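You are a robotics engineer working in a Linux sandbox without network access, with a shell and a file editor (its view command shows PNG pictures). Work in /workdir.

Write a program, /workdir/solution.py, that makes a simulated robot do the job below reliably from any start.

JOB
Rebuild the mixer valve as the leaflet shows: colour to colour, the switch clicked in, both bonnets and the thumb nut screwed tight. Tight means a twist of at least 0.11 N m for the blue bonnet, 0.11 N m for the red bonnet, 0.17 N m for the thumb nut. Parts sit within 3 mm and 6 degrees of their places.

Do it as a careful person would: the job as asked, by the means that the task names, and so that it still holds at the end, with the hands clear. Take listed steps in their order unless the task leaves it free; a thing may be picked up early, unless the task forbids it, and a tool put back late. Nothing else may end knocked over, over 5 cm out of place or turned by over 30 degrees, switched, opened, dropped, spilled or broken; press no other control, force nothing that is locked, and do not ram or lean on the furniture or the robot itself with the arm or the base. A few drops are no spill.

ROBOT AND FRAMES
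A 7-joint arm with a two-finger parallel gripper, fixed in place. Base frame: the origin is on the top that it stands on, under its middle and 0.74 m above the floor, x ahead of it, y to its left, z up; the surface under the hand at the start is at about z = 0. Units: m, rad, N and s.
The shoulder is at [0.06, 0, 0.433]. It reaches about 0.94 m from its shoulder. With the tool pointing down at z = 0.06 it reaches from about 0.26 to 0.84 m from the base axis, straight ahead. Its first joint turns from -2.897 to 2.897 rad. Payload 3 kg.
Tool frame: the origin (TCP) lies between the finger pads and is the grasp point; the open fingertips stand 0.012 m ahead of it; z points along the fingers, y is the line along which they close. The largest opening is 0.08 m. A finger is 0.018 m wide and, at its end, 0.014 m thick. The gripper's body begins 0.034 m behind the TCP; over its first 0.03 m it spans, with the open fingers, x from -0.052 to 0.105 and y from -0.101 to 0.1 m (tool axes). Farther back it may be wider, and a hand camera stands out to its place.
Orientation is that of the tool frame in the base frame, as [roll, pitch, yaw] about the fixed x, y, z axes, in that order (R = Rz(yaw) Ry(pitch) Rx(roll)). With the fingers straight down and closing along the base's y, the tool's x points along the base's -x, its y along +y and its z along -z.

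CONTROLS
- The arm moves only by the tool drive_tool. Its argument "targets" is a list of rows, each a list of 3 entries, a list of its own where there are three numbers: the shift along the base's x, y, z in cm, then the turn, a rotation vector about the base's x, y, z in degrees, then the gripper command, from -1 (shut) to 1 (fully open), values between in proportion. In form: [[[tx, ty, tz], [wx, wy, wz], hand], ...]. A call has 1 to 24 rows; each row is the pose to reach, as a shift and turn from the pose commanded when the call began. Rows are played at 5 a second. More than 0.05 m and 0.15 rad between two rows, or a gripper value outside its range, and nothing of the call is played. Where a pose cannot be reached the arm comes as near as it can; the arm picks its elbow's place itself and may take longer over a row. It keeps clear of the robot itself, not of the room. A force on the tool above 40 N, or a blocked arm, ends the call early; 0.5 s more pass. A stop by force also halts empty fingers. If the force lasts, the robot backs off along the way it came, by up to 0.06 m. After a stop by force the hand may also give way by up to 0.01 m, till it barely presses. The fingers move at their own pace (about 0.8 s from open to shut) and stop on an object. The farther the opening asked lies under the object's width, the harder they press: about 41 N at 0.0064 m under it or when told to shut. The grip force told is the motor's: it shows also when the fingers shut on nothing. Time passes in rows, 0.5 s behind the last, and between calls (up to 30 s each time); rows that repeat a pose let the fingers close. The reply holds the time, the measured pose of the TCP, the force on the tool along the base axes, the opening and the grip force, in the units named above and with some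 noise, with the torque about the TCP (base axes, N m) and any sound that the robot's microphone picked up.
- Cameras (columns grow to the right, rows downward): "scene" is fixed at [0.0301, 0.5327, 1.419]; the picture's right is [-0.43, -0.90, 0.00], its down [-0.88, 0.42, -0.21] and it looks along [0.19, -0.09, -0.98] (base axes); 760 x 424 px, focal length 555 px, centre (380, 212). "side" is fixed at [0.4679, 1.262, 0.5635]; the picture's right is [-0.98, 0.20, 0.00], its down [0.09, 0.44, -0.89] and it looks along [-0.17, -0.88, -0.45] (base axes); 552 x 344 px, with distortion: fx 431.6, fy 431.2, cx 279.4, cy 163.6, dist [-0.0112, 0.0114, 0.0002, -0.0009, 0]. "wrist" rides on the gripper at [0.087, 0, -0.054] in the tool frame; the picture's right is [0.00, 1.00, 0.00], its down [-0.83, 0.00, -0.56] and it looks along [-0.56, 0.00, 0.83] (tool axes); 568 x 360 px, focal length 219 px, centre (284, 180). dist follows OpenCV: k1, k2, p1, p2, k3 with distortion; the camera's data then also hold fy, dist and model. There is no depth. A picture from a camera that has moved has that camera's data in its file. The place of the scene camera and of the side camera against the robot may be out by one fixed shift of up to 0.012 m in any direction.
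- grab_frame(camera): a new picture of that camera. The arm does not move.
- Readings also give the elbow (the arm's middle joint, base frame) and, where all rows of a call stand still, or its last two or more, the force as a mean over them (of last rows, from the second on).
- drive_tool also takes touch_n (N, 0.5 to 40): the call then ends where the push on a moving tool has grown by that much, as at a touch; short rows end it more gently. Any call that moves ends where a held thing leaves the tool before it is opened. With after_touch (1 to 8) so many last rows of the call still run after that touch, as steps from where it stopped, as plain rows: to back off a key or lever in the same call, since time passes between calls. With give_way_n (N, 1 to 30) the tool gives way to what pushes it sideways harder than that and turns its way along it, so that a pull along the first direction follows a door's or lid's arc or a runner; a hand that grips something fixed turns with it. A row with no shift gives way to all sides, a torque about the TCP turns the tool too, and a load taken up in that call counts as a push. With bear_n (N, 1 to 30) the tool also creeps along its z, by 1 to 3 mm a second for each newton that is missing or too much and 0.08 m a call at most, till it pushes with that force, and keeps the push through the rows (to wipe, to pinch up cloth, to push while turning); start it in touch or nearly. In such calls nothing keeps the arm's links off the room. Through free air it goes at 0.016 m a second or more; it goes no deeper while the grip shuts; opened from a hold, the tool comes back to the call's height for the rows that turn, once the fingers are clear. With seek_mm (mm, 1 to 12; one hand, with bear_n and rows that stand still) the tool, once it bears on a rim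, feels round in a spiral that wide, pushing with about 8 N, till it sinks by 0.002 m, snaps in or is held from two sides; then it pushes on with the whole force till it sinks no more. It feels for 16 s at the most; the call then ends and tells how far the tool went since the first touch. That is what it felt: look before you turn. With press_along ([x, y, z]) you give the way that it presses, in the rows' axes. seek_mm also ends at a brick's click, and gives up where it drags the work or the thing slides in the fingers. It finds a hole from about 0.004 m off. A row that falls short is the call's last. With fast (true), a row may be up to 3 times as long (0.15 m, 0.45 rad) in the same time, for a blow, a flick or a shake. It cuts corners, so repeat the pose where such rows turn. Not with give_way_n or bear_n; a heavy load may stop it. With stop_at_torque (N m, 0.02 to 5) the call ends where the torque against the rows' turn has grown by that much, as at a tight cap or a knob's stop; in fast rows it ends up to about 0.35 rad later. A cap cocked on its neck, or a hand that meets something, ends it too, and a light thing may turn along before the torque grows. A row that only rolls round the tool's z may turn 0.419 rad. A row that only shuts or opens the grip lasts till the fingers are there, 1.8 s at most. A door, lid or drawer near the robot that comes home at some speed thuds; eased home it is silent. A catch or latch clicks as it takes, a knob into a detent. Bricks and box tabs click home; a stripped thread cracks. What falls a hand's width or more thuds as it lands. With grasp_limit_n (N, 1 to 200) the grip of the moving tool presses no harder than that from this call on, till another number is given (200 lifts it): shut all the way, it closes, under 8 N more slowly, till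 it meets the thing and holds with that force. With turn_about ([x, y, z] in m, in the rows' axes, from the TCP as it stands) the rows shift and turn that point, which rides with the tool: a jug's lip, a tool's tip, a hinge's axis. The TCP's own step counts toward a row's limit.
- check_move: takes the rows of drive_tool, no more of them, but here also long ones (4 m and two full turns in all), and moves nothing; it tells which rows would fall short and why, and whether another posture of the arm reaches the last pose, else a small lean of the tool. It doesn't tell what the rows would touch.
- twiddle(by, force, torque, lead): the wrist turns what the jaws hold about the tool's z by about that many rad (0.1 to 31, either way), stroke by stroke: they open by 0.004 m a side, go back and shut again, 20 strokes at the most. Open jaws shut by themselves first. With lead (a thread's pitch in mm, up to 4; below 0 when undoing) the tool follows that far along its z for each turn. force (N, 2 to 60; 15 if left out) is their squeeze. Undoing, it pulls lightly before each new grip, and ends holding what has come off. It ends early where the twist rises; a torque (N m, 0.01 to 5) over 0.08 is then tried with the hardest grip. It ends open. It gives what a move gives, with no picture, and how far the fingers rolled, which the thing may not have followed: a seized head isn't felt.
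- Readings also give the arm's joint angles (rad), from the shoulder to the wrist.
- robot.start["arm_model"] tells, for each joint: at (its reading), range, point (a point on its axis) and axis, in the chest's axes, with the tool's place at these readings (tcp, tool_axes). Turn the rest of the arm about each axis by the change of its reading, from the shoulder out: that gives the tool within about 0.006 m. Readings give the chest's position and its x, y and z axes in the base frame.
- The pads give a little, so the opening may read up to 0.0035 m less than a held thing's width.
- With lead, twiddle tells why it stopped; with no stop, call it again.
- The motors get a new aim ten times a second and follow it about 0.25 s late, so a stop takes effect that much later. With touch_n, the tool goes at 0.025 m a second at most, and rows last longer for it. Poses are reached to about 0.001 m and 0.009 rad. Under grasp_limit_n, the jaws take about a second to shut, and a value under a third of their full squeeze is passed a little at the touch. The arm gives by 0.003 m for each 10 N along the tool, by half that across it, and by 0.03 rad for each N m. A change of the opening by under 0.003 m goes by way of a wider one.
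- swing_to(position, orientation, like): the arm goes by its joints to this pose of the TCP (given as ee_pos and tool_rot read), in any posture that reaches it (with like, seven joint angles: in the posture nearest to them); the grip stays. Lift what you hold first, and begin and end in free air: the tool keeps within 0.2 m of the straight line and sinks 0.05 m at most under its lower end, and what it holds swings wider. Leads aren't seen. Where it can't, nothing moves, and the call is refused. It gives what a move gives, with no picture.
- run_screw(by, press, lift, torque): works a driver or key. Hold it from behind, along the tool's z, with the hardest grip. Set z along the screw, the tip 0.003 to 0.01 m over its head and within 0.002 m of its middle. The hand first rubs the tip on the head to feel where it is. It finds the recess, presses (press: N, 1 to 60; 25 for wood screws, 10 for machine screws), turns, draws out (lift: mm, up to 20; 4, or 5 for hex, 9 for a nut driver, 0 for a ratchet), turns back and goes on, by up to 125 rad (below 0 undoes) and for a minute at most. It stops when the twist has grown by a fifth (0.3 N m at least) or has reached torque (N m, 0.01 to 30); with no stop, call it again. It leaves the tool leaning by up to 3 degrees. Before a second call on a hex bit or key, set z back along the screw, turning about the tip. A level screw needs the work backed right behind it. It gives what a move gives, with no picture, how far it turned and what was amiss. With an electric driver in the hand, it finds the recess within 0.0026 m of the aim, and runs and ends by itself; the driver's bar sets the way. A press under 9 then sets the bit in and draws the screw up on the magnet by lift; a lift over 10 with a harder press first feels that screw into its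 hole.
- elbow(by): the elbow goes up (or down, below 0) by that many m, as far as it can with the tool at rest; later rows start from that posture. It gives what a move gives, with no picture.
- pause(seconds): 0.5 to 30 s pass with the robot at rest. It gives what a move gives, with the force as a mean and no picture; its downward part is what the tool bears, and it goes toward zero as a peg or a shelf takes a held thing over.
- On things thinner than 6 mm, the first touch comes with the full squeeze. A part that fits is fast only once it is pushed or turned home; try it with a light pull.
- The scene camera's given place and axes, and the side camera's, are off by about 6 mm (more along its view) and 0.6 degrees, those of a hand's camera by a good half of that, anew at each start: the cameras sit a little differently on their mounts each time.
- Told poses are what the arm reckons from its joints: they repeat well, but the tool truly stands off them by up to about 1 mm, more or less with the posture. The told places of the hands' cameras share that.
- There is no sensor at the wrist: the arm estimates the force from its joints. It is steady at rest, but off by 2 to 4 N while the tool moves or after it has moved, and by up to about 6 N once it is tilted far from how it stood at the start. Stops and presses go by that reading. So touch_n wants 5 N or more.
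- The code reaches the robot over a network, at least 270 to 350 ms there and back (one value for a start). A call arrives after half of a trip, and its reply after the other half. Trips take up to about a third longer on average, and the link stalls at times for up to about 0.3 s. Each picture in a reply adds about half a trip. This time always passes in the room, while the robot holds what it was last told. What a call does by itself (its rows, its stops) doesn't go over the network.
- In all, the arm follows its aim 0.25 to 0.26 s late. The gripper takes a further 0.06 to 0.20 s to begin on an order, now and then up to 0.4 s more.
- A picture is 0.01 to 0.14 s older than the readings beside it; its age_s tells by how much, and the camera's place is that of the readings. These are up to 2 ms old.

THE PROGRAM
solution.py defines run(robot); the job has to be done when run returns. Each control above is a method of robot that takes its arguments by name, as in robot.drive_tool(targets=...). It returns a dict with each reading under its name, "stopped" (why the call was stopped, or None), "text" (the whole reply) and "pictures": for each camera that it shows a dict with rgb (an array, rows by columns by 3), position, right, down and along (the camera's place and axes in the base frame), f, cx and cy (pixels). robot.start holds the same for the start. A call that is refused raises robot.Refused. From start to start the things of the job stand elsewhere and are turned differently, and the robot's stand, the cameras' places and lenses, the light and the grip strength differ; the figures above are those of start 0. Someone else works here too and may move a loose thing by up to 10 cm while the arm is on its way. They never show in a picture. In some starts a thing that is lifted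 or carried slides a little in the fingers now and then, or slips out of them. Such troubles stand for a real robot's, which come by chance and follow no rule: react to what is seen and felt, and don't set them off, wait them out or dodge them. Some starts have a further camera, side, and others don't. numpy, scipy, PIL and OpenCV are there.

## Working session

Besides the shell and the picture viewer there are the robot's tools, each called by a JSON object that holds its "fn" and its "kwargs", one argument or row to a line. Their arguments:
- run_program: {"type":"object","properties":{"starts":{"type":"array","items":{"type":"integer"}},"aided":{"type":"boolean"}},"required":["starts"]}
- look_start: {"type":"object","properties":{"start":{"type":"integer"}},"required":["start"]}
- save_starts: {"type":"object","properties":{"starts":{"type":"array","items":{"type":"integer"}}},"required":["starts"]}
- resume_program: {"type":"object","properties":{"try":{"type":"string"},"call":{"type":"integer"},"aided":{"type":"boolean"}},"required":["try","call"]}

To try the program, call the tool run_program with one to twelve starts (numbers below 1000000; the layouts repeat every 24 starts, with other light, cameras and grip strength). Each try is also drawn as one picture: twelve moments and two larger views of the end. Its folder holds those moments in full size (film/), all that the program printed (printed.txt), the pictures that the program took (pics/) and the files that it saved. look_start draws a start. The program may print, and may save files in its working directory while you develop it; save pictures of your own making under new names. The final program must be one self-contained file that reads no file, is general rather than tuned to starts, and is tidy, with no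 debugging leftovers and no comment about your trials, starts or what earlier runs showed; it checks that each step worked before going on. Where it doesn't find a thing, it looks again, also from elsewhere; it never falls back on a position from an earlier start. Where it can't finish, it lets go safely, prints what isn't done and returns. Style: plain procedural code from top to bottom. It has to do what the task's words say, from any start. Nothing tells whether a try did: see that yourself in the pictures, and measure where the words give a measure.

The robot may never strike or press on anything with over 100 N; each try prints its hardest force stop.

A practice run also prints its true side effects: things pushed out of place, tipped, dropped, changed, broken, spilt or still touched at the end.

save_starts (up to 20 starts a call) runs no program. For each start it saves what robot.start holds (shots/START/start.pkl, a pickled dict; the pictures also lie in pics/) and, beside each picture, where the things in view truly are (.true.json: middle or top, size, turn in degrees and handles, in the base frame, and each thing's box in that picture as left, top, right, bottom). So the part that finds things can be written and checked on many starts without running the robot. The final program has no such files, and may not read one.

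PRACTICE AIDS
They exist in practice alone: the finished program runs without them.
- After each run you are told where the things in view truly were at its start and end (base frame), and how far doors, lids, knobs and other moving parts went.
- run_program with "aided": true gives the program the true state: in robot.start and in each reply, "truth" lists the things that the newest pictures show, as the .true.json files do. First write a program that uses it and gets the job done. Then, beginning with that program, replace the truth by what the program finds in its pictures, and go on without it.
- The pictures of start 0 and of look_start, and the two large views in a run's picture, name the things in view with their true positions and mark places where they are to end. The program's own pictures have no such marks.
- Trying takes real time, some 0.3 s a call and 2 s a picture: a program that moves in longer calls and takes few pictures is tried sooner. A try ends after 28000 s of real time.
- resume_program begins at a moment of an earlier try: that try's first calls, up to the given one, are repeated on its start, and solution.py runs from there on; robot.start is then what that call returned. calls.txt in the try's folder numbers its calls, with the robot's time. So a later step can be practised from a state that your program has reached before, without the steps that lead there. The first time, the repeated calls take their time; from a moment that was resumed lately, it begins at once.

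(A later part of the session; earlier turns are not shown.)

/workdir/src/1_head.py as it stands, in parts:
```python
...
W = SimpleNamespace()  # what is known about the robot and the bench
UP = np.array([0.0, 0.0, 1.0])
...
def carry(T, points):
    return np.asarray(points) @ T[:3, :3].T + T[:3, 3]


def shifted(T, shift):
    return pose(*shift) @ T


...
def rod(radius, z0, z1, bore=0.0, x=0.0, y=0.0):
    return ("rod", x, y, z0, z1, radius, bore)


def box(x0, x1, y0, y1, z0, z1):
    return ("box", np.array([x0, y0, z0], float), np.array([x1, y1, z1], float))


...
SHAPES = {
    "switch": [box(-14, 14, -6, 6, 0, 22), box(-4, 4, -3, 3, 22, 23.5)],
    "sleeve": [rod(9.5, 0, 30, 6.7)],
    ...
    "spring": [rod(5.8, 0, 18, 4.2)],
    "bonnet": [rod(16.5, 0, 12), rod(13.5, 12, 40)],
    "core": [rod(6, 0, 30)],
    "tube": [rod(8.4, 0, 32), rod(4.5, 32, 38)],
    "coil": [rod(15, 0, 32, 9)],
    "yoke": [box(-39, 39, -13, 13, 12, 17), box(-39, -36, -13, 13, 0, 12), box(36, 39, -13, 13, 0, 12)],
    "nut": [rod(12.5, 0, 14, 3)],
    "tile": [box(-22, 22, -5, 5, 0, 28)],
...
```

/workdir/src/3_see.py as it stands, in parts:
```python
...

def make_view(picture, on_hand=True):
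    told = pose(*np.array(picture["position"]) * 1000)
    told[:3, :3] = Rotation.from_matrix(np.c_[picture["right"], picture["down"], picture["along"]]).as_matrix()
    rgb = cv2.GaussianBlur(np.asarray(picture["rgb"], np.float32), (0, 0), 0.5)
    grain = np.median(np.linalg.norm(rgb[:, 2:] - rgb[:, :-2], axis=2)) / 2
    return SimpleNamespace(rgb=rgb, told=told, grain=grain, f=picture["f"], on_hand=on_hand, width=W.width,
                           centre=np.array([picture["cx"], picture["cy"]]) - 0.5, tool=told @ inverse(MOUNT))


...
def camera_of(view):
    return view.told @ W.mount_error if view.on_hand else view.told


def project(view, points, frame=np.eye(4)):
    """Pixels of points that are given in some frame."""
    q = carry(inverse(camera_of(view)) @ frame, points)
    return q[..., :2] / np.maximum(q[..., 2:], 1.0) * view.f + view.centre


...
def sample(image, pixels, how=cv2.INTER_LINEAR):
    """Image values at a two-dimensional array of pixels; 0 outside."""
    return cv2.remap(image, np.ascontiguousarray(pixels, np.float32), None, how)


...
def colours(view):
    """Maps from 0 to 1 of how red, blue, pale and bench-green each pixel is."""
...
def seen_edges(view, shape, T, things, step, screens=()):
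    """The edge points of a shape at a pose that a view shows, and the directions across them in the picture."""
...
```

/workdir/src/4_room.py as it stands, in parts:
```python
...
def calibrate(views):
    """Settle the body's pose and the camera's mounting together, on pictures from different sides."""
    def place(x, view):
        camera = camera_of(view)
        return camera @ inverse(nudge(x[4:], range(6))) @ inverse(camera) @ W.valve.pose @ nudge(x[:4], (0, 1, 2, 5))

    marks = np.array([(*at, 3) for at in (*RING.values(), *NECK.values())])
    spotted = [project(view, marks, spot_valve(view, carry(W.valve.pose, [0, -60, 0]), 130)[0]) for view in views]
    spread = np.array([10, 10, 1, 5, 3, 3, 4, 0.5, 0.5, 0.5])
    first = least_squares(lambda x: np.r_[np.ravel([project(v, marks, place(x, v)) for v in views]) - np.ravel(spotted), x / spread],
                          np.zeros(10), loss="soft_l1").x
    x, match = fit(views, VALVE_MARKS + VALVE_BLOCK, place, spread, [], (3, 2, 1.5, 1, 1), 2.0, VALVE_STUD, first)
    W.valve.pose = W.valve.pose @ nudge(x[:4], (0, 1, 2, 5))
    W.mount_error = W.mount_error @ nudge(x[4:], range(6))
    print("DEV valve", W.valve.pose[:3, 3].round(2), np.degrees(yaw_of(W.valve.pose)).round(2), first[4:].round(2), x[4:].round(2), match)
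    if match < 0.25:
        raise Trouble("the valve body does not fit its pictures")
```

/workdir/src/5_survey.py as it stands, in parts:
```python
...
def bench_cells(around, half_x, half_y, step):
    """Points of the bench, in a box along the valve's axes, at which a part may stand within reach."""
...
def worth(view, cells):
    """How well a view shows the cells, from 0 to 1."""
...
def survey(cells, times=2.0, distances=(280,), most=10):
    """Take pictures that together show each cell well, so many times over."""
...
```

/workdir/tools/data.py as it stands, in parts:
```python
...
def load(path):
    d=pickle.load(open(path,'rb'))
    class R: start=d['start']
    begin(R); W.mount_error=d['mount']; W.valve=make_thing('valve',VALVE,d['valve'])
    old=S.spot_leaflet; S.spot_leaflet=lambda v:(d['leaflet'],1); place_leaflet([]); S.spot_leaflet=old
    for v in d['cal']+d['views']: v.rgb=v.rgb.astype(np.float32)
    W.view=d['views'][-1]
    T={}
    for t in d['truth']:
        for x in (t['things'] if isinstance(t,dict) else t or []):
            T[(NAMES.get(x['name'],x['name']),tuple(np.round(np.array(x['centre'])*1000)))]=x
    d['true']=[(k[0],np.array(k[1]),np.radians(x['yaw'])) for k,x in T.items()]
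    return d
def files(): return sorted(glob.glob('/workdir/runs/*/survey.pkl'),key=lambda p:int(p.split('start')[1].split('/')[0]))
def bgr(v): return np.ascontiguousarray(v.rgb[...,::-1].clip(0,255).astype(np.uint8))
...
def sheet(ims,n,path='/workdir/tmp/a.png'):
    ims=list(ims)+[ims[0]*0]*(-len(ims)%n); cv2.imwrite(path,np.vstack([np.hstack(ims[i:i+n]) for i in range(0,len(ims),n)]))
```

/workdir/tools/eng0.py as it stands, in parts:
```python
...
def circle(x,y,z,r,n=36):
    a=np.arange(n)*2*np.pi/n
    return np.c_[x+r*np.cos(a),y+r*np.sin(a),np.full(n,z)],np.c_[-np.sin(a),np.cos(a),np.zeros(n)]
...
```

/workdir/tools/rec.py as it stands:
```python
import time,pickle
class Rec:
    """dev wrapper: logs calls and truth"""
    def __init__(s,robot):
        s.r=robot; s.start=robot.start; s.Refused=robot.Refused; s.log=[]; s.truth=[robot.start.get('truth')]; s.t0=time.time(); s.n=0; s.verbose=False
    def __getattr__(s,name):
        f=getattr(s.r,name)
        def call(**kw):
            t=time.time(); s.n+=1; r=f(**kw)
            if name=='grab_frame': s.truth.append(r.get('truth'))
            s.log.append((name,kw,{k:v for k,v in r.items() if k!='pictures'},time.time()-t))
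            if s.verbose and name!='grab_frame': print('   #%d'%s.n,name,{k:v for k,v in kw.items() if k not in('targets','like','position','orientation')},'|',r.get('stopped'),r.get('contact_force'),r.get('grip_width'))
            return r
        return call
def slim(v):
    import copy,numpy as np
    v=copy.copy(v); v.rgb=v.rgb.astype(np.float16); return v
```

{"fn": "run_program", "kwargs": {
  "starts": [36,37,38,39,40,41,42,43,44,45,46,47],
  "aided": true
}}

```text
start 36: the program ran to its end; ended at 55 s after 31 calls; force stops 0; side effects: none; picture: runs/009_start36/film.png
truly, at the start (base frame, m): ceramic sleeve middle [0.547, 0.196, 0.015], turned 151.0 degrees; white piston middle [0.589, 0.177, 0.009], turned 148.0 degrees; flow spring middle [0.787, 0.197, 0.009], turned 143.0 degrees; steel core middle [0.612, -0.042, 0.015], turned -160.0 degrees; brass tube middle [0.832, 0.088, 0.019], turned 173.0 degrees; blue coil middle [0.658, 0.0, 0.016], turned -179.0 degrees; ceramic sleeve middle [0.436, 0.17, 0.015], turned 163.0 degrees; white piston middle [0.319, 0.231, 0.009], turned 151.0 degrees; flow spring middle [0.313, 0.132, 0.009], turned -178.0 degrees; steel core middle [0.267, 0.014, 0.015], turned -156.0 degrees; brass tube middle [0.193, 0.107, 0.019], turned 162.0 degrees; red coil middle [0.387, -0.068, 0.016], turned -141.0 degrees; steel yoke middle [0.74, -0.003, 0.009], turned 150.0 degrees; cola tile middle [0.261, -0.166, 0.014], turned 162.0 degrees; blue bonnet middle [0.601, 0.028, 0.02], turned -176.0 degrees; red bonnet middle [0.415, 0.05, 0.02], turned -160.0 degrees
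truly, at the end (base frame, m): ceramic sleeve middle [0.547, 0.196, 0.015], turned 151.0 degrees; white piston middle [0.589, 0.177, 0.009], turned 148.0 degrees; flow spring middle [0.787, 0.197, 0.009], turned 143.0 degrees; steel core middle [0.612, -0.042, 0.015], turned -160.0 degrees; brass tube middle [0.832, 0.088, 0.019], turned 173.0 degrees; blue coil middle [0.658, 0.0, 0.016], turned -179.0 degrees; ceramic sleeve middle [0.436, 0.17, 0.015], turned 163.0 degrees; white piston middle [0.319, 0.231, 0.009], turned 151.0 degrees; flow spring middle [0.313, 0.132, 0.009], turned -178.0 degrees; steel core middle [0.267, 0.014, 0.015], turned -156.0 degrees; brass tube middle [0.193, 0.107, 0.019], turned 162.0 degrees; red coil middle [0.387, -0.068, 0.016], turned -141.0 degrees; steel yoke middle [0.74, -0.003, 0.009], turned 150.0 degrees; cola tile middle [0.261, -0.166, 0.014], turned 162.0 degrees; blue bonnet middle [0.601, 0.028, 0.02], turned -176.0 degrees; red bonnet middle [0.415, 0.05, 0.02], turned -160.0 degrees
DEV valve [500.23 -28.88  90.09] -179.9 [ 1.73 -0.74 -1.42  0.03 -0.36  0.09] [ 2.33 -0.9  -3.6  -0.12 -0.49 -0.24] 0.6379564215635066
61.96633696556091 8 54.2

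start 37: the program ran to its end; ended at 60 s after 34 calls; force stops 0; side effects: none; picture: runs/009_start37/film.png
truly, at the start (base frame, m): ceramic sleeve middle [0.672, 0.055, 0.015], turned -178.0 degrees; white piston middle [0.653, 0.187, 0.009], turned 171.0 degrees; flow spring middle [0.695, 0.094, 0.009], turned 170.0 degrees; steel core middle [0.627, -0.036, 0.015], turned 167.0 degrees; brass tube middle [0.826, 0.028, 0.019], turned 149.0 degrees; blue coil middle [0.574, 0.026, 0.016], turned 147.0 degrees; ceramic sleeve middle [0.483, 0.188, 0.015], turned 163.0 degrees; white piston middle [0.23, 0.06, 0.009], turned 150.0 degrees; flow spring middle [0.239, 0.136, 0.009], turned 170.0 degrees; steel core middle [0.406, 0.07, 0.015], turned -152.0 degrees; brass tube middle [0.311, 0.008, 0.019], turned 165.0 degrees; red coil middle [0.39, 0.0, 0.016], turned -156.0 degrees; steel yoke middle [0.728, -0.009, 0.009], turned -159.0 degrees; cola tile middle [0.215, -0.087, 0.014], turned 145.0 degrees; blue bonnet middle [0.579, 0.161, 0.02], turned 172.0 degrees; red bonnet middle [0.339, 0.09, 0.02], turned -163.0 degrees
truly, at the end (base frame, m): ceramic sleeve middle [0.672, 0.055, 0.015], turned -178.0 degrees; white piston middle [0.653, 0.187, 0.009], turned 171.0 degrees; flow spring middle [0.695, 0.094, 0.009], turned 170.0 degrees; steel core middle [0.627, -0.036, 0.015], turned 167.0 degrees; brass tube middle [0.826, 0.028, 0.019], turned 149.0 degrees; blue coil middle [0.574, 0.026, 0.016], turned 147.0 degrees; ceramic sleeve middle [0.483, 0.188, 0.015], turned 163.0 degrees; white piston middle [0.23, 0.06, 0.009], turned 150.0 degrees; flow spring middle [0.239, 0.136, 0.009], turned 170.0 degrees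; steel core middle [0.406, 0.07, 0.015], turned -152.0 degrees; brass tube middle [0.311, 0.008, 0.019], turned 165.0 degrees; red coil middle [0.39, 0.0, 0.016], turned -156.0 degrees; steel yoke middle [0.728, -0.009, 0.009], turned -159.0 degrees; cola tile middle [0.215, -0.087, 0.014], turned 145.0 degrees; blue bonnet middle [0.579, 0.161, 0.02], turned 172.0 degrees; red bonnet middle [0.339, 0.09, 0.02], turned -163.0 degrees
DEV valve [499.79 -28.46  90.59] 179.96 [-1.34 -2.28  0.16  0.03 -0.17  0.03] [-1.11 -2.51  0.97  0.02 -0.35  0.77] 0.6618813666535139
65.17148184776306 9 58.8

start 38: the program ran to its end; ended at 50 s after 31 calls; force stops 0; side effects: none; picture: runs/009_start38/film.png
truly, at the start (base frame, m): ceramic sleeve middle [0.746, 0.086, 0.015], turned 166.0 degrees; white piston middle [0.815, 0.061, 0.009], turned -161.0 degrees; flow spring middle [0.901, 0.043, 0.009], turned 145.0 degrees; steel core middle [0.723, 0.181, 0.015], turned -160.0 degrees; brass tube middle [0.813, 0.176, 0.019], turned -150.0 degrees; blue coil middle [0.642, -0.01, 0.016], turned 159.0 degrees; ceramic sleeve middle [0.411, 0.031, 0.015], turned -156.0 degrees; white piston middle [0.312, 0.1, 0.009], turned 146.0 degrees; flow spring middle [0.351, 0.026, 0.009], turned 148.0 degrees; steel core middle [0.4, -0.039, 0.015], turned -175.0 degrees; brass tube middle [0.243, 0.056, 0.019], turned 178.0 degrees; red coil middle [0.464, 0.07, 0.016], turned -148.0 degrees; steel yoke middle [0.777, -0.126, 0.009], turned -149.0 degrees; cola tile middle [0.203, 0.085, 0.014], turned 180.0 degrees; blue bonnet middle [0.619, 0.139, 0.02], turned -175.0 degrees; red bonnet middle [0.496, 0.149, 0.02], turned 156.0 degrees
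truly, at the end (base frame, m): ceramic sleeve middle [0.746, 0.086, 0.015], turned 166.0 degrees; white piston middle [0.815, 0.061, 0.009], turned -161.0 degrees; flow spring middle [0.901, 0.043, 0.009], turned 145.0 degrees; steel core middle [0.723, 0.181, 0.015], turned -160.0 degrees; brass tube middle [0.813, 0.176, 0.019], turned -150.0 degrees; blue coil middle [0.642, -0.01, 0.016], turned 159.0 degrees; ceramic sleeve middle [0.411, 0.031, 0.015], turned -156.0 degrees; white piston middle [0.312, 0.1, 0.009], turned 146.0 degrees; flow spring middle [0.351, 0.026, 0.009], turned 148.0 degrees; steel core middle [0.4, -0.039, 0.015], turned -175.0 degrees; brass tube middle [0.243, 0.056, 0.019], turned 178.0 degrees; red coil middle [0.464, 0.07, 0.016], turned -148.0 degrees; steel yoke middle [0.777, -0.126, 0.009], turned -149.0 degrees; cola tile middle [0.203, 0.085, 0.014], turned 180.0 degrees; blue bonnet middle [0.619, 0.139, 0.02], turned -175.0 degrees; red bonnet middle [0.496, 0.149, 0.02], turned 156.0 degrees
DEV valve [549.06 -28.87  90.65] 179.87 [3.82 1.24 1.36 0.06 0.13 0.09] [ 2.95  1.52  0.71  0.    0.61 -0.09] 0.7068887596891649
55.84472417831421 8 49.1

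start 39: the program ran to its end; ended at 53 s after 32 calls; force stops 0; side effects: none; picture: runs/009_start39/film.png
truly, at the start (base frame, m): ceramic sleeve middle [0.473, -0.105, 0.015], turned -18.0 degrees; white piston middle [0.329, -0.165, 0.009], turned -6.0 degrees; flow spring middle [0.216, -0.15, 0.009], turned 14.0 degrees; steel core middle [0.456, -0.198, 0.015], turned 35.0 degrees; brass tube middle [0.29, -0.065, 0.019], turned -25.0 degrees; blue coil middle [0.415, -0.089, 0.016], turned -17.0 degrees; ceramic sleeve middle [0.672, -0.131, 0.015], turned -10.0 degrees; white piston middle [0.747, -0.296, 0.009], turned -17.0 degrees; flow spring middle [0.836, -0.103, 0.009], turned -32.0 degrees; steel core middle [0.693, -0.282, 0.015], turned -34.0 degrees; brass tube middle [0.893, -0.134, 0.019], turned -12.0 degrees; red coil middle [0.7, -0.04, 0.016], turned 21.0 degrees; steel yoke middle [0.264, -0.199, 0.009], turned 5.0 degrees; cola tile middle [0.78, -0.2, 0.014], turned 29.0 degrees; blue bonnet middle [0.464, -0.261, 0.02], turned 20.0 degrees; red bonnet middle [0.565, -0.272, 0.02], turned 19.0 degrees
truly, at the end (base frame, m): ceramic sleeve middle [0.473, -0.105, 0.015], turned -18.0 degrees; white piston middle [0.329, -0.165, 0.009], turned -6.0 degrees; flow spring middle [0.216, -0.15, 0.009], turned 14.0 degrees; steel core middle [0.456, -0.198, 0.015], turned 35.0 degrees; brass tube middle [0.29, -0.065, 0.019], turned -25.0 degrees; blue coil middle [0.415, -0.089, 0.016], turned -17.0 degrees; ceramic sleeve middle [0.672, -0.131, 0.015], turned -10.0 degrees; white piston middle [0.747, -0.296, 0.009], turned -17.0 degrees; flow spring middle [0.836, -0.103, 0.009], turned -32.0 degrees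; steel core middle [0.693, -0.282, 0.015], turned -34.0 degrees; brass tube middle [0.893, -0.134, 0.019], turned -12.0 degrees; red coil middle [0.7, -0.04, 0.016], turned 21.0 degrees; steel yoke middle [0.264, -0.199, 0.009], turned 5.0 degrees; cola tile middle [0.78, -0.2, 0.014], turned 29.0 degrees; blue bonnet middle [0.464, -0.261, 0.02], turned 20.0 degrees; red bonnet middle [0.565, -0.272, 0.02], turned 19.0 degrees
DEV valve [551.65 -72.84  90.79] -0.11 [ 1.18  3.86  1.3  -0.12 -0.04 -0.17] [ 1.7   4.89  0.52  0.44 -0.27 -0.36] 0.6779689990282141
61.00943303108215 9 52.8

start 40: the program ran to its end; ended at 47 s after 28 calls; force stops 0; side effects: none; picture: runs/009_start40/film.png
truly, at the start (base frame, m): ceramic sleeve middle [0.637, 0.248, 0.015], turned 177.0 degrees; white piston middle [0.681, 0.171, 0.009], turned -165.0 degrees; flow spring middle [0.739, 0.375, 0.009], turned -169.0 degrees; steel core middle [0.715, 0.197, 0.015], turned 147.0 degrees; brass tube middle [0.84, 0.195, 0.019], turned -157.0 degrees; blue coil middle [0.582, 0.214, 0.016], turned 162.0 degrees; ceramic sleeve middle [0.375, 0.281, 0.015], turned 162.0 degrees; white piston middle [0.267, 0.297, 0.009], turned 163.0 degrees; flow spring middle [0.22, 0.17, 0.009], turned 144.0 degrees; steel core middle [0.332, 0.095, 0.015], turned -178.0 degrees; brass tube middle [0.166, 0.241, 0.019], turned 179.0 degrees; red coil middle [0.39, 0.156, 0.016], turned -178.0 degrees; steel yoke middle [0.748, 0.15, 0.009], turned -179.0 degrees; cola tile middle [0.231, 0.064, 0.014], turned 162.0 degrees; blue bonnet middle [0.568, 0.294, 0.02], turned -171.0 degrees; red bonnet middle [0.333, 0.229, 0.02], turned 151.0 degrees
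truly, at the end (base frame, m): ceramic sleeve middle [0.637, 0.248, 0.015], turned 177.0 degrees; white piston middle [0.681, 0.171, 0.009], turned -165.0 degrees; flow spring middle [0.739, 0.375, 0.009], turned -169.0 degrees; steel core middle [0.715, 0.197, 0.015], turned 147.0 degrees; brass tube middle [0.84, 0.195, 0.019], turned -157.0 degrees; blue coil middle [0.582, 0.214, 0.016], turned 162.0 degrees; ceramic sleeve middle [0.375, 0.281, 0.015], turned 162.0 degrees; white piston middle [0.267, 0.297, 0.009], turned 163.0 degrees; flow spring middle [0.22, 0.17, 0.009], turned 144.0 degrees; steel core middle [0.332, 0.095, 0.015], turned -178.0 degrees; brass tube middle [0.166, 0.241, 0.019], turned 179.0 degrees; red coil middle [0.39, 0.156, 0.016], turned -178.0 degrees; steel yoke middle [0.748, 0.15, 0.009], turned -179.0 degrees; cola tile middle [0.231, 0.064, 0.014], turned 162.0 degrees; blue bonnet middle [0.568, 0.294, 0.02], turned -171.0 degrees; red bonnet middle [0.333, 0.229, 0.02], turned 151.0 degrees
DEV valve [499.04 122.    90.08] 179.98 [-1.28  0.8   0.35  0.11 -0.41  0.15] [-1.73  0.78  0.17 -0.08 -0.14  0.6 ] 0.6054941881499558
52.393683433532715 7 46.3

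start 41: the program ran to its end; ended at 59 s after 36 calls; force stops 0; side effects: none; picture: runs/009_start41/film.png
truly, at the start (base frame, m): ceramic sleeve middle [0.647, 0.136, 0.015], turned -172.0 degrees; white piston middle [0.736, 0.166, 0.009], turned -169.0 degrees; flow spring middle [0.697, 0.206, 0.009], turned -163.0 degrees; steel core middle [0.738, -0.007, 0.015], turned 165.0 degrees; brass tube middle [0.689, -0.021, 0.019], turned -148.0 degrees; blue coil middle [0.593, 0.01, 0.016], turned 153.0 degrees; ceramic sleeve middle [0.333, 0.125, 0.015], turned 146.0 degrees; white piston middle [0.263, 0.021, 0.009], turned 142.0 degrees; flow spring middle [0.225, 0.238, 0.009], turned -169.0 degrees; steel core middle [0.318, -0.07, 0.015], turned 152.0 degrees; brass tube middle [0.181, 0.031, 0.019], turned -143.0 degrees; red coil middle [0.318, -0.014, 0.016], turned -147.0 degrees; steel yoke middle [0.675, -0.097, 0.009], turned 152.0 degrees; cola tile middle [0.239, -0.117, 0.014], turned -162.0 degrees; blue bonnet middle [0.599, 0.091, 0.02], turned -173.0 degrees; red bonnet middle [0.377, 0.025, 0.02], turned -173.0 degrees
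truly, at the end (base frame, m): ceramic sleeve middle [0.647, 0.136, 0.015], turned -172.0 degrees; white piston middle [0.736, 0.166, 0.009], turned -169.0 degrees; flow spring middle [0.697, 0.206, 0.009], turned -163.0 degrees; steel core middle [0.738, -0.007, 0.015], turned 165.0 degrees; brass tube middle [0.689, -0.021, 0.019], turned -148.0 degrees; blue coil middle [0.593, 0.01, 0.016], turned 153.0 degrees; ceramic sleeve middle [0.333, 0.125, 0.015], turned 146.0 degrees; white piston middle [0.263, 0.021, 0.009], turned 142.0 degrees; flow spring middle [0.225, 0.238, 0.009], turned -169.0 degrees; steel core middle [0.318, -0.07, 0.015], turned 152.0 degrees; brass tube middle [0.181, 0.031, 0.019], turned -143.0 degrees; red coil middle [0.318, -0.014, 0.016], turned -147.0 degrees; steel yoke middle [0.675, -0.097, 0.009], turned 152.0 degrees; cola tile middle [0.239, -0.117, 0.014], turned -162.0 degrees; blue bonnet middle [0.599, 0.091, 0.02], turned -173.0 degrees; red bonnet middle [0.377, 0.025, 0.02], turned -173.0 degrees
DEV valve [501.3  -27.92  90.46] -179.94 [-2.38 -1.69 -4.38  0.25  0.04 -0.48] [-2.81 -1.52 -7.66  0.09  0.33  0.01] 0.743320881461502
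66.00428867340088 10 58.3

start 42: the program ran to its end; ended at 50 s after 31 calls; force stops 0; side effects: none; picture: runs/009_start42/film.png
truly, at the start (base frame, m): ceramic sleeve middle [0.395, 0.459, 0.015], turned -165.0 degrees; white piston middle [0.407, 0.53, 0.009], turned -127.0 degrees; flow spring middle [0.564, 0.65, 0.009], turned -142.0 degrees; steel core middle [0.468, 0.568, 0.015], turned -168.0 degrees; brass tube middle [0.589, 0.449, 0.019], turned -137.0 degrees; blue coil middle [0.603, 0.338, 0.016], turned -152.0 degrees; ceramic sleeve middle [0.343, 0.326, 0.015], turned -116.0 degrees; white piston middle [0.207, 0.269, 0.009], turned -173.0 degrees; flow spring middle [0.203, 0.197, 0.009], turned -115.0 degrees; steel core middle [0.29, 0.361, 0.015], turned -114.0 degrees; brass tube middle [0.251, 0.249, 0.019], turned -147.0 degrees; red coil middle [0.422, 0.235, 0.016], turned -158.0 degrees; steel yoke middle [0.669, 0.47, 0.009], turned -150.0 degrees; cola tile middle [0.356, 0.105, 0.014], turned -99.0 degrees; blue bonnet middle [0.499, 0.43, 0.02], turned -156.0 degrees; red bonnet middle [0.314, 0.259, 0.02], turned -117.0 degrees
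truly, at the end (base frame, m): ceramic sleeve middle [0.395, 0.459, 0.015], turned -165.0 degrees; white piston middle [0.407, 0.53, 0.009], turned -127.0 degrees; flow spring middle [0.564, 0.65, 0.009], turned -142.0 degrees; steel core middle [0.468, 0.568, 0.015], turned -168.0 degrees; brass tube middle [0.589, 0.449, 0.019], turned -137.0 degrees; blue coil middle [0.603, 0.338, 0.016], turned -152.0 degrees; ceramic sleeve middle [0.343, 0.326, 0.015], turned -116.0 degrees; white piston middle [0.207, 0.269, 0.009], turned -173.0 degrees; flow spring middle [0.203, 0.197, 0.009], turned -115.0 degrees; steel core middle [0.29, 0.361, 0.015], turned -114.0 degrees; brass tube middle [0.251, 0.249, 0.019], turned -147.0 degrees; red coil middle [0.422, 0.235, 0.016], turned -158.0 degrees; steel yoke middle [0.669, 0.47, 0.009], turned -150.0 degrees; cola tile middle [0.356, 0.105, 0.014], turned -99.0 degrees; blue bonnet middle [0.499, 0.43, 0.02], turned -156.0 degrees; red bonnet middle [0.314, 0.259, 0.02], turned -117.0 degrees
DEV valve [479.61 299.35  90.7 ] -134.97 [ 4.68 -0.19 -1.27  0.12  0.14 -0.06] [ 3.51  0.38 -2.97 -0.1   0.71 -0.63] 0.7230844726493932
55.56371331214905 8 49.3

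start 43: the program ran to its end; ended at 52 s after 33 calls; force stops 0; side effects: none; picture: runs/009_start43/film.png
truly, at the start (base frame, m): ceramic sleeve middle [0.509, -0.373, 0.015], turned 109.0 degrees; white piston middle [0.551, -0.429, 0.009], turned 174.0 degrees; flow spring middle [0.587, -0.441, 0.009], turned 103.0 degrees; steel core middle [0.445, -0.464, 0.015], turned 133.0 degrees; brass tube middle [0.643, -0.434, 0.019], turned 131.0 degrees; blue coil middle [0.44, -0.37, 0.016], turned 137.0 degrees; ceramic sleeve middle [0.454, -0.151, 0.015], turned 119.0 degrees; white piston middle [0.161, -0.123, 0.009], turned 98.0 degrees; flow spring middle [0.324, -0.067, 0.009], turned 131.0 degrees; steel core middle [0.251, -0.294, 0.015], turned 102.0 degrees; brass tube middle [0.253, -0.083, 0.019], turned 159.0 degrees; red coil middle [0.182, -0.304, 0.016], turned 120.0 degrees; steel yoke middle [0.519, -0.525, 0.009], turned 139.0 degrees; cola tile middle [0.19, -0.098, 0.014], turned 148.0 degrees; blue bonnet middle [0.542, -0.302, 0.02], turned 141.0 degrees; red bonnet middle [0.358, -0.25, 0.02], turned 123.0 degrees
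truly, at the end (base frame, m): ceramic sleeve middle [0.509, -0.373, 0.015], turned 109.0 degrees; white piston middle [0.551, -0.429, 0.009], turned 174.0 degrees; flow spring middle [0.587, -0.441, 0.009], turned 103.0 degrees; steel core middle [0.445, -0.464, 0.015], turned 133.0 degrees; brass tube middle [0.643, -0.434, 0.019], turned 131.0 degrees; blue coil middle [0.44, -0.37, 0.016], turned 137.0 degrees; ceramic sleeve middle [0.454, -0.151, 0.015], turned 119.0 degrees; white piston middle [0.161, -0.123, 0.009], turned 98.0 degrees; flow spring middle [0.324, -0.067, 0.009], turned 131.0 degrees; steel core middle [0.251, -0.294, 0.015], turned 102.0 degrees; brass tube middle [0.253, -0.083, 0.019], turned 159.0 degrees; red coil middle [0.182, -0.304, 0.016], turned 120.0 degrees; steel yoke middle [0.519, -0.525, 0.009], turned 139.0 degrees; cola tile middle [0.19, -0.098, 0.014], turned 148.0 degrees; blue bonnet middle [0.542, -0.302, 0.02], turned 141.0 degrees; red bonnet middle [0.358, -0.25, 0.02], turned 123.0 degrees
DEV valve [ 334.98 -374.18   89.51] 135.15 [-1.38 -4.32  1.42  0.06 -0.48 -0.54] [-1.59 -3.29  3.75  0.66 -0.32 -0.54] 0.6365996693420842
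61.452244997024536 9 51.8

start 44: the program ran to its end; ended at 50 s after 30 calls; force stops 0; side effects: none; picture: runs/009_start44/film.png
truly, at the start (base frame, m): ceramic sleeve middle [0.444, 0.117, 0.015], turned -6.0 degrees; white piston middle [0.316, -0.09, 0.009], turned -12.0 degrees; flow spring middle [0.199, -0.045, 0.009], turned 2.0 degrees; steel core middle [0.254, 0.108, 0.015], turned 32.0 degrees; brass tube middle [0.265, 0.227, 0.019], turned 31.0 degrees; blue coil middle [0.395, 0.21, 0.016], turned -11.0 degrees; ceramic sleeve middle [0.67, 0.043, 0.015], turned 9.0 degrees; white piston middle [0.761, 0.022, 0.009], turned 2.0 degrees; flow spring middle [0.716, -0.013, 0.009], turned 0.0 degrees; steel core middle [0.73, 0.059, 0.015], turned 12.0 degrees; brass tube middle [0.79, 0.221, 0.019], turned -22.0 degrees; red coil middle [0.607, 0.199, 0.016], turned -17.0 degrees; steel yoke middle [0.277, 0.055, 0.009], turned -7.0 degrees; cola tile middle [0.755, 0.1, 0.014], turned -11.0 degrees; blue bonnet middle [0.371, 0.124, 0.02], turned -8.0 degrees; red bonnet middle [0.583, 0.114, 0.02], turned 14.0 degrees
truly, at the end (base frame, m): ceramic sleeve middle [0.444, 0.117, 0.015], turned -6.0 degrees; white piston middle [0.316, -0.09, 0.009], turned -12.0 degrees; flow spring middle [0.199, -0.045, 0.009], turned 2.0 degrees; steel core middle [0.254, 0.108, 0.015], turned 32.0 degrees; brass tube middle [0.265, 0.227, 0.019], turned 31.0 degrees; blue coil middle [0.395, 0.21, 0.016], turned -11.0 degrees; ceramic sleeve middle [0.67, 0.043, 0.015], turned 9.0 degrees; white piston middle [0.761, 0.022, 0.009], turned 2.0 degrees; flow spring middle [0.716, -0.013, 0.009], turned 0.0 degrees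; steel core middle [0.73, 0.059, 0.015], turned 12.0 degrees; brass tube middle [0.79, 0.221, 0.019], turned -22.0 degrees; red coil middle [0.607, 0.199, 0.016], turned -17.0 degrees; steel yoke middle [0.277, 0.055, 0.009], turned -7.0 degrees; cola tile middle [0.755, 0.1, 0.014], turned -11.0 degrees; blue bonnet middle [0.371, 0.124, 0.02], turned -8.0 degrees; red bonnet middle [0.583, 0.114, 0.02], turned 14.0 degrees
DEV valve [500.01 177.11  90.13] -0.06 [ 1.74 -2.32  2.46 -0.07  0.09  0.14] [ 1.94 -2.5   3.16 -0.27  0.01  0.44] 0.7216199014560084
55.56638026237488 8 49.1

start 45: the program ran to its end; ended at 49 s after 30 calls; force stops 0; side effects: none; picture: runs/009_start45/film.png
truly, at the start (base frame, m): ceramic sleeve middle [0.256, -0.536, 0.015], turned 126.0 degrees; white piston middle [0.284, -0.629, 0.009], turned 79.0 degrees; flow spring middle [0.183, -0.733, 0.009], turned 60.0 degrees; steel core middle [0.224, -0.643, 0.015], turned 56.0 degrees; brass tube middle [0.325, -0.624, 0.019], turned 61.0 degrees; blue coil middle [0.097, -0.501, 0.016], turned 54.0 degrees; ceramic sleeve middle [0.353, -0.353, 0.015], turned 119.0 degrees; white piston middle [0.276, -0.279, 0.009], turned 124.0 degrees; flow spring middle [0.235, -0.103, 0.009], turned 80.0 degrees; steel core middle [0.264, -0.144, 0.015], turned 63.0 degrees; brass tube middle [0.146, -0.23, 0.019], turned 114.0 degrees; red coil middle [0.231, -0.328, 0.016], turned 62.0 degrees; steel yoke middle [0.138, -0.65, 0.009], turned 83.0 degrees; cola tile middle [0.202, -0.183, 0.014], turned 105.0 degrees; blue bonnet middle [0.162, -0.522, 0.02], turned 61.0 degrees; red bonnet middle [0.13, -0.284, 0.02], turned 78.0 degrees
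truly, at the end (base frame, m): ceramic sleeve middle [0.256, -0.536, 0.015], turned 126.0 degrees; white piston middle [0.284, -0.629, 0.009], turned 79.0 degrees; flow spring middle [0.183, -0.733, 0.009], turned 60.0 degrees; steel core middle [0.224, -0.643, 0.015], turned 56.0 degrees; brass tube middle [0.325, -0.624, 0.019], turned 61.0 degrees; blue coil middle [0.097, -0.501, 0.016], turned 54.0 degrees; ceramic sleeve middle [0.353, -0.353, 0.015], turned 119.0 degrees; white piston middle [0.276, -0.279, 0.009], turned 124.0 degrees; flow spring middle [0.235, -0.103, 0.009], turned 80.0 degrees; steel core middle [0.264, -0.144, 0.015], turned 63.0 degrees; brass tube middle [0.146, -0.23, 0.019], turned 114.0 degrees; red coil middle [0.231, -0.328, 0.016], turned 62.0 degrees; steel yoke middle [0.138, -0.65, 0.009], turned 83.0 degrees; cola tile middle [0.202, -0.183, 0.014], turned 105.0 degrees; blue bonnet middle [0.162, -0.522, 0.02], turned 61.0 degrees; red bonnet middle [0.13, -0.284, 0.02], turned 78.0 degrees
DEV valve [ 121.46 -399.66   90.5 ] 89.96 [ 0.89  1.35 -1.14 -0.06  0.21  0.61] [ 0.65  1.99 -4.76 -0.09  0.28  0.27] 0.7211131552548791
53.27430748939514 8 48.6

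start 46: the program ran to its end; ended at 53 s after 33 calls; force stops 0; side effects: none; picture: runs/009_start46/film.png
truly, at the start (base frame, m): ceramic sleeve middle [0.648, 0.182, 0.015], turned -160.0 degrees; white piston middle [0.761, 0.177, 0.009], turned 151.0 degrees; flow spring middle [0.706, 0.174, 0.009], turned 149.0 degrees; steel core middle [0.753, 0.047, 0.015], turned 163.0 degrees; brass tube middle [0.832, 0.018, 0.019], turned -158.0 degrees; blue coil middle [0.56, 0.089, 0.016], turned -165.0 degrees; ceramic sleeve middle [0.438, 0.08, 0.015], turned 171.0 degrees; white piston middle [0.374, 0.162, 0.009], turned 152.0 degrees; flow spring middle [0.315, 0.233, 0.009], turned -157.0 degrees; steel core middle [0.248, 0.126, 0.015], turned 176.0 degrees; brass tube middle [0.167, 0.046, 0.019], turned -174.0 degrees; red coil middle [0.468, -0.074, 0.016], turned 172.0 degrees; steel yoke middle [0.656, -0.122, 0.009], turned 178.0 degrees; cola tile middle [0.244, -0.081, 0.014], turned -176.0 degrees; blue bonnet middle [0.636, -0.018, 0.02], turned 158.0 degrees; red bonnet middle [0.362, 0.074, 0.02], turned 151.0 degrees
truly, at the end (base frame, m): ceramic sleeve middle [0.648, 0.182, 0.015], turned -160.0 degrees; white piston middle [0.761, 0.177, 0.009], turned 151.0 degrees; flow spring middle [0.706, 0.174, 0.009], turned 149.0 degrees; steel core middle [0.753, 0.047, 0.015], turned 163.0 degrees; brass tube middle [0.832, 0.018, 0.019], turned -158.0 degrees; blue coil middle [0.56, 0.089, 0.016], turned -165.0 degrees; ceramic sleeve middle [0.438, 0.08, 0.015], turned 171.0 degrees; white piston middle [0.374, 0.162, 0.009], turned 152.0 degrees; flow spring middle [0.315, 0.233, 0.009], turned -157.0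 degrees; steel core middle [0.248, 0.126, 0.015], turned 176.0 degrees; brass tube middle [0.167, 0.046, 0.019], turned -174.0 degrees; red coil middle [0.468, -0.074, 0.016], turned 172.0 degrees; steel yoke middle [0.656, -0.122, 0.009], turned 178.0 degrees; cola tile middle [0.244, -0.081, 0.014], turned -176.0 degrees; blue bonnet middle [0.636, -0.018, 0.02], turned 158.0 degrees; red bonnet middle [0.362, 0.074, 0.02], turned 151.0 degrees
DEV valve [500.06 -28.73  91.39] 179.9 [ 2.23  1.58 -4.74 -0.22  0.02  0.41] [ 2.99  2.7  -9.9  -0.14 -0.51  0.89] 0.682796294266285
58.321512937545776 9 52.5

start 47: the program ran to its end; ended at 47 s after 31 calls; force stops 0; side effects: none; picture: runs/009_start47/film.png
truly, at the start (base frame, m): ceramic sleeve middle [0.332, 0.518, 0.015], turned -170.0 degrees; white piston middle [0.377, 0.569, 0.009], turned -136.0 degrees; flow spring middle [0.447, 0.651, 0.009], turned -161.0 degrees; steel core middle [0.374, 0.63, 0.015], turned -111.0 degrees; brass tube middle [0.524, 0.566, 0.019], turned -149.0 degrees; blue coil middle [0.458, 0.455, 0.016], turned -138.0 degrees; ceramic sleeve middle [0.163, 0.312, 0.015], turned -125.0 degrees; white piston middle [0.194, 0.331, 0.009], turned -113.0 degrees; flow spring middle [0.074, 0.303, 0.009], turned -168.0 degrees; steel core middle [0.281, 0.221, 0.015], turned -142.0 degrees; brass tube middle [0.079, 0.228, 0.019], turned -130.0 degrees; red coil middle [0.262, 0.321, 0.016], turned -142.0 degrees; steel yoke middle [0.534, 0.498, 0.009], turned -162.0 degrees; cola tile middle [0.195, 0.068, 0.014], turned -101.0 degrees; blue bonnet middle [0.359, 0.444, 0.02], turned -132.0 degrees; red bonnet middle [0.222, 0.229, 0.02], turned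 -152.0 degrees
truly, at the end (base frame, m): ceramic sleeve middle [0.332, 0.518, 0.015], turned -170.0 degrees; white piston middle [0.377, 0.569, 0.009], turned -136.0 degrees; flow spring middle [0.447, 0.651, 0.009], turned -161.0 degrees; steel core middle [0.374, 0.63, 0.015], turned -111.0 degrees; brass tube middle [0.524, 0.566, 0.019], turned -149.0 degrees; blue coil middle [0.458, 0.455, 0.016], turned -138.0 degrees; ceramic sleeve middle [0.163, 0.312, 0.015], turned -125.0 degrees; white piston middle [0.194, 0.331, 0.009], turned -113.0 degrees; flow spring middle [0.074, 0.303, 0.009], turned -168.0 degrees; steel core middle [0.281, 0.221, 0.015], turned -142.0 degrees; brass tube middle [0.079, 0.228, 0.019], turned -130.0 degrees; red coil middle [0.262, 0.321, 0.016], turned -142.0 degrees; steel yoke middle [0.534, 0.498, 0.009], turned -162.0 degrees; cola tile middle [0.195, 0.068, 0.014], turned -101.0 degrees; blue bonnet middle [0.359, 0.444, 0.02], turned -132.0 degrees; red bonnet middle [0.222, 0.229, 0.02], turned -152.0 degrees
DEV valve [374.09 334.41  90.29] -135.09 [-3.91  0.78  3.91 -0.45 -0.19  0.57] [-3.05  1.23  5.38 -0.04 -0.49  0.29] 0.7230410352947737
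56.394195318222046 8 46.4
```

```bash
cd /workdir; python3 - <<'E'
p='/workdir/src/1_head.py'; s=open(p).read()
s=s.replace('''    "switch": [box(-14, 14, -6, 6, 0, 22), box(-4, 4, -3, 3, 22, 23.5)],''','''    "switch": [box(-14, 14, -6, 6, 0, 22), box(-4, 4, -3.5, 3.5, 22, 23)],''')
s=s.replace('[rod(16.5, 0, 12), rod(13.5, 12, 40)]','[rod(16.3, 0, 8), rod(13.5, 8, 40)]')
s=s.replace('[rod(12.5, 0, 14, 3)]','[rod(12.5, 4, 14, 3), rod(8, 0, 4)]')
s=s.replace('rod(4.5, 32, 38)','rod(4.2, 32, 38)')
s=s.replace('''box(36, 39, -13, 13, 0, 12)],''','''box(36, 39, -13, 13, 0, 12),
             rod(5.2, 16.9, 17.05, 0, -19.5), rod(5.2, 16.9, 17.05, 0, 19.5), rod(3.4, 16.9, 17.05)],''')
open(p,'w').write(s)
p='/workdir/src/4_room.py'; s=open(p).read()
s=s.replace('[10, 10, 1, 5, 3, 3, 4, 0.5, 0.5, 0.5]','[10, 10, 1, 5, 3, 3, 5, 0.5, 0.5, 0.5]')
open(p,'w').write(s)
p='/workdir/src/3_see.py'; s=open(p).read()
s=s.replace('''    return SimpleNamespace(rgb=rgb, told=told, grain=grain,''','''    return SimpleNamespace(rgb=rgb, edges=edge_map(rgb, grain), told=told, grain=grain,''')
s=s.replace('''def make_view(''','''def edge_map(rgb, grain):
    """For each pixel the doubled angle of the edge there, as a vector of length 0 (no edge) to 1 (a clear one)."""
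    gx, gy = (cv2.Sobel(rgb, -1, *axis) / 8 for axis in ((1, 0), (0, 1)))
    energy = (gx * gx + gy * gy).sum(2) + (2.5 * grain) ** 2 + (0.09 * rgb.mean(2)) ** 2
    return cv2.GaussianBlur(np.dstack([(gx * gx - gy * gy).sum(2), 2 * (gx * gy).sum(2)]) / energy[..., None], (0, 0), 0.6)


def make_view(''')
open(p,'w').write(s)
p='/workdir/tools/data.py'; s=open(p).read()
s=s.replace("v.rgb=v.rgb.astype(np.float32)","v.rgb=v.rgb.astype(np.float32); v.edges=edge_map(v.rgb,v.grain)")
open(p,'w').write(s)
p='/workdir/tools/rec.py'; s=open(p).read()
s=s.replace("v.rgb=v.rgb.astype(np.float16);","v.rgb=v.rgb.astype(np.float16); v.edges=None;")
open(p,'w').write(s)
E
cat >> src/5_survey.py <<'E'
def busy_places(views, cells, most):
    """The places above the bench at which all the pictures show something, the clearest first."""
    levels = np.array([cells * [1, 1, 0] + UP * z for z in (8, 17, 29)])
    total, weights = np.zeros(levels.shape[:2]), np.full(levels.shape[:2], 0.15)
    for view in views:
        busy = np.maximum(np.linalg.norm(view.edges, axis=2), np.maximum(colours(view).red, colours(view).blue) * 0.6)
        busy = cv2.GaussianBlur(busy, (0, 0), 4 * view.f / camera_of(view)[2, 3])
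        for k, points in enumerate(levels):
            weight = worth(view, points)
            total[k] += weight * np.log(0.01 + sample(busy, project(view, points)[:, None])[:, 0]) if len(points) < 32000 else 0
            weights[k] += weight
    score = ((total + 0.15 * np.log(0.01)) / weights).max(0)
    places = []
    while len(places) < most and score.max() > np.log(0.07):
        near = np.linalg.norm(cells - cells[score.argmax()], axis=1)
        places.append((cells[score.argmax()], np.exp(score.max())))
        score[near < 20] = -9
    return places


def search(views, shape, poses, shifts, things):
    """Of the poses, each moved by each of the shifts, the one whose outline lies best on the pictures' edges."""
    best = (-1.0, poses[0])
    for T in poses:
        total, count = np.zeros(len(shifts)), 8
        for view in views:
            points, normals = seen_edges(view, shape, T, things, 3.0)
            if len(points):
                found = sample(view.edges, project(view, carry(T, points) + shifts[:, None]))
                total += (found * np.c_[normals[:, 0] ** 2 - normals[:, 1] ** 2, 2 * normals.prod(1)]).sum((1, 2))
                count += len(points)
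        if total.max() / count > best[0]:
            best = (total.max() / count, shifted(T, shifts[total.argmax()]))
    return best


def disc_of_shifts(radius, step):
    ticks = np.arange(-int(radius / step), int(radius / step) + 1) * step
    grid = np.stack(np.meshgrid(ticks, ticks, [0]), -1).reshape(-1, 3)
    return grid[np.linalg.norm(grid, axis=1) <= radius]


E
tools/build.sh
cat > tmp/t6.py <<'E'
import sys; sys.path.insert(0,'/workdir/tools')
from data import *
for f in files():
    d=load(f); t=time.time(); V=d['views']+d['cal'][:1]
    cells=bench_cells(carry(W.valve.pose,[0,-70,0]),420,260,4)
    P=busy_places(V,cells,60); t1=time.time()-t
    X=np.array([p[0] for p in P])
    dist=[np.linalg.norm(X[:,:2]-c[:2],axis=1) for n,c,y in d['true']]
    print(f[-13:-11],len(cells),len(P),'%.1f'%t1,'worst rank',max(x.argmin() for x in dist),'min score %.2f'%min(P[x.argmin()][1] for x in dist),[(t[0],round(x.min())) for t,x in zip(d['true'],dist) if x.min()>9])
E
python3 tmp/t6.py
```

```text
24 23819 60 1.5 worst rank 49 min score 0.40 [('red coil', 9), ('yoke', 14), ('tile', 12), ('blue bonnet', 9), ('red bonnet', 11)]
25 24742 60 1.4 worst rank 40 min score 0.43 [('red coil', 10), ('yoke', 15), ('tile', 12), ('blue bonnet', 12), ('red bonnet', 11)]
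26 22616 60 1.4 worst rank 51 min score 0.43 [('core', 46), ('red coil', 11), ('tile', 10), ('red bonnet', 11)]
27 24428 60 1.3 worst rank 58 min score 0.39 [('blue coil', 10), ('red coil', 9), ('tile', 12), ('blue bonnet', 10), ('red bonnet', 10)]
28 22304 60 1.3 worst rank 59 min score 0.41 [('blue coil', 10), ('core', 10), ('red coil', 9), ('yoke', 14), ('tile', 11), ('blue bonnet', 13), ('red bonnet', 12)]
29 22751 60 1.3 worst rank 59 min score 0.41 [('yoke', 15), ('tile', 11), ('blue bonnet', 11), ('red bonnet', 12)]
30 23621 60 1.5 worst rank 59 min score 0.44 [('blue coil', 9), ('red coil', 10), ('yoke', 18), ('tile', 14), ('blue bonnet', 10)]
31 22450 60 1.2 worst rank 39 min score 0.48 [('red coil', 9), ('yoke', 13), ('tile', 12), ('blue bonnet', 9), ('red bonnet', 10)]
32 22544 60 1.4 worst rank 39 min score 0.49 [('red coil', 9), ('yoke', 19), ('blue bonnet', 12), ('red bonnet', 9)]
33 23623 60 1.3 worst rank 45 min score 0.43 [('red coil', 10), ('tile', 11), ('blue bonnet', 12)]
34 22285 60 1.4 worst rank 49 min score 0.43 [('blue bonnet', 10), ('red bonnet', 10)]
35 21081 60 1.3 worst rank 41 min score 0.42 [('red coil', 10), ('yoke', 19), ('tile', 11), ('blue bonnet', 12), ('red bonnet', 11)]
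36 23134 60 1.3 worst rank 51 min score 0.45 [('spring', 119), ('blue coil', 11), ('red coil', 9), ('yoke', 16), ('tile', 10)]
37 23068 60 1.3 worst rank 46 min score 0.44 [('yoke', 15), ('blue bonnet', 12), ('red bonnet', 13)]
38 22012 60 1.2 worst rank 48 min score 0.39 [('red coil', 9), ('yoke', 15), ('tile', 15), ('red bonnet', 12)]
39 22384 60 1.4 worst rank 48 min score 0.44 [('yoke', 13), ('red bonnet', 14)]
40 21309 60 1.2 worst rank 40 min score 0.43 [('spring', 159), ('blue coil', 9), ('core', 44), ('red coil', 10), ('yoke', 14), ('blue bonnet', 9)]
41 24229 60 1.6 worst rank 59 min score 0.42 [('red coil', 10), ('yoke', 13), ('blue bonnet', 13), ('red bonnet', 10)]
42 23450 60 1.3 worst rank 55 min score 0.40 [('spring', 193), ('core', 68), ('core', 69), ('red coil', 10), ('red bonnet', 9)]
43 23638 60 1.5 worst rank 45 min score 0.43 [('blue coil', 9), ('red coil', 11), ('yoke', 13), ('blue bonnet', 10), ('red bonnet', 11)]
44 23392 60 1.3 worst rank 45 min score 0.43 [('core', 10), ('yoke', 13), ('red bonnet', 11)]
45 22940 60 1.3 worst rank 47 min score 0.43 [('blue coil', 10), ('red coil', 11), ('yoke', 18), ('tile', 17), ('blue bonnet', 11), ('red bonnet', 11)]
46 24348 60 1.4 worst rank 55 min score 0.41 [('red coil', 10), ('yoke', 20), ('blue bonnet', 12), ('red bonnet', 10)]
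47 21968 60 1.2 worst rank 59 min score 0.39 [('blue coil', 9), ('yoke', 16), ('blue bonnet', 14), ('red bonnet', 12)]
```

```bash
cd /workdir; cat > tmp/t7.py <<'E'
import sys; sys.path.insert(0,'/workdir/tools')
from data import *
ims=[]
for s in (42,40):
    d=load(f'runs/009_start{s}/survey.pkl'); V=d['views']+d['cal'][:1]
    cells=bench_cells(carry(W.valve.pose,[0,-70,0]),420,260,4)
    P=busy_places(V,cells,60)
    for v in V[1:4]:
        im=bgr(v)
        for p,_ in P: cv2.circle(im,tuple(project(v,p).astype(int)),2,(255,0,255),-1)
        ims+=[im,cv2.cvtColor((np.linalg.norm(v.edges,axis=2)*255).clip(0,255).astype(np.uint8),cv2.COLOR_GRAY2BGR)]
sheet(ims,3)
E
python3 tmp/t7.py
```

```text
(no output)
```

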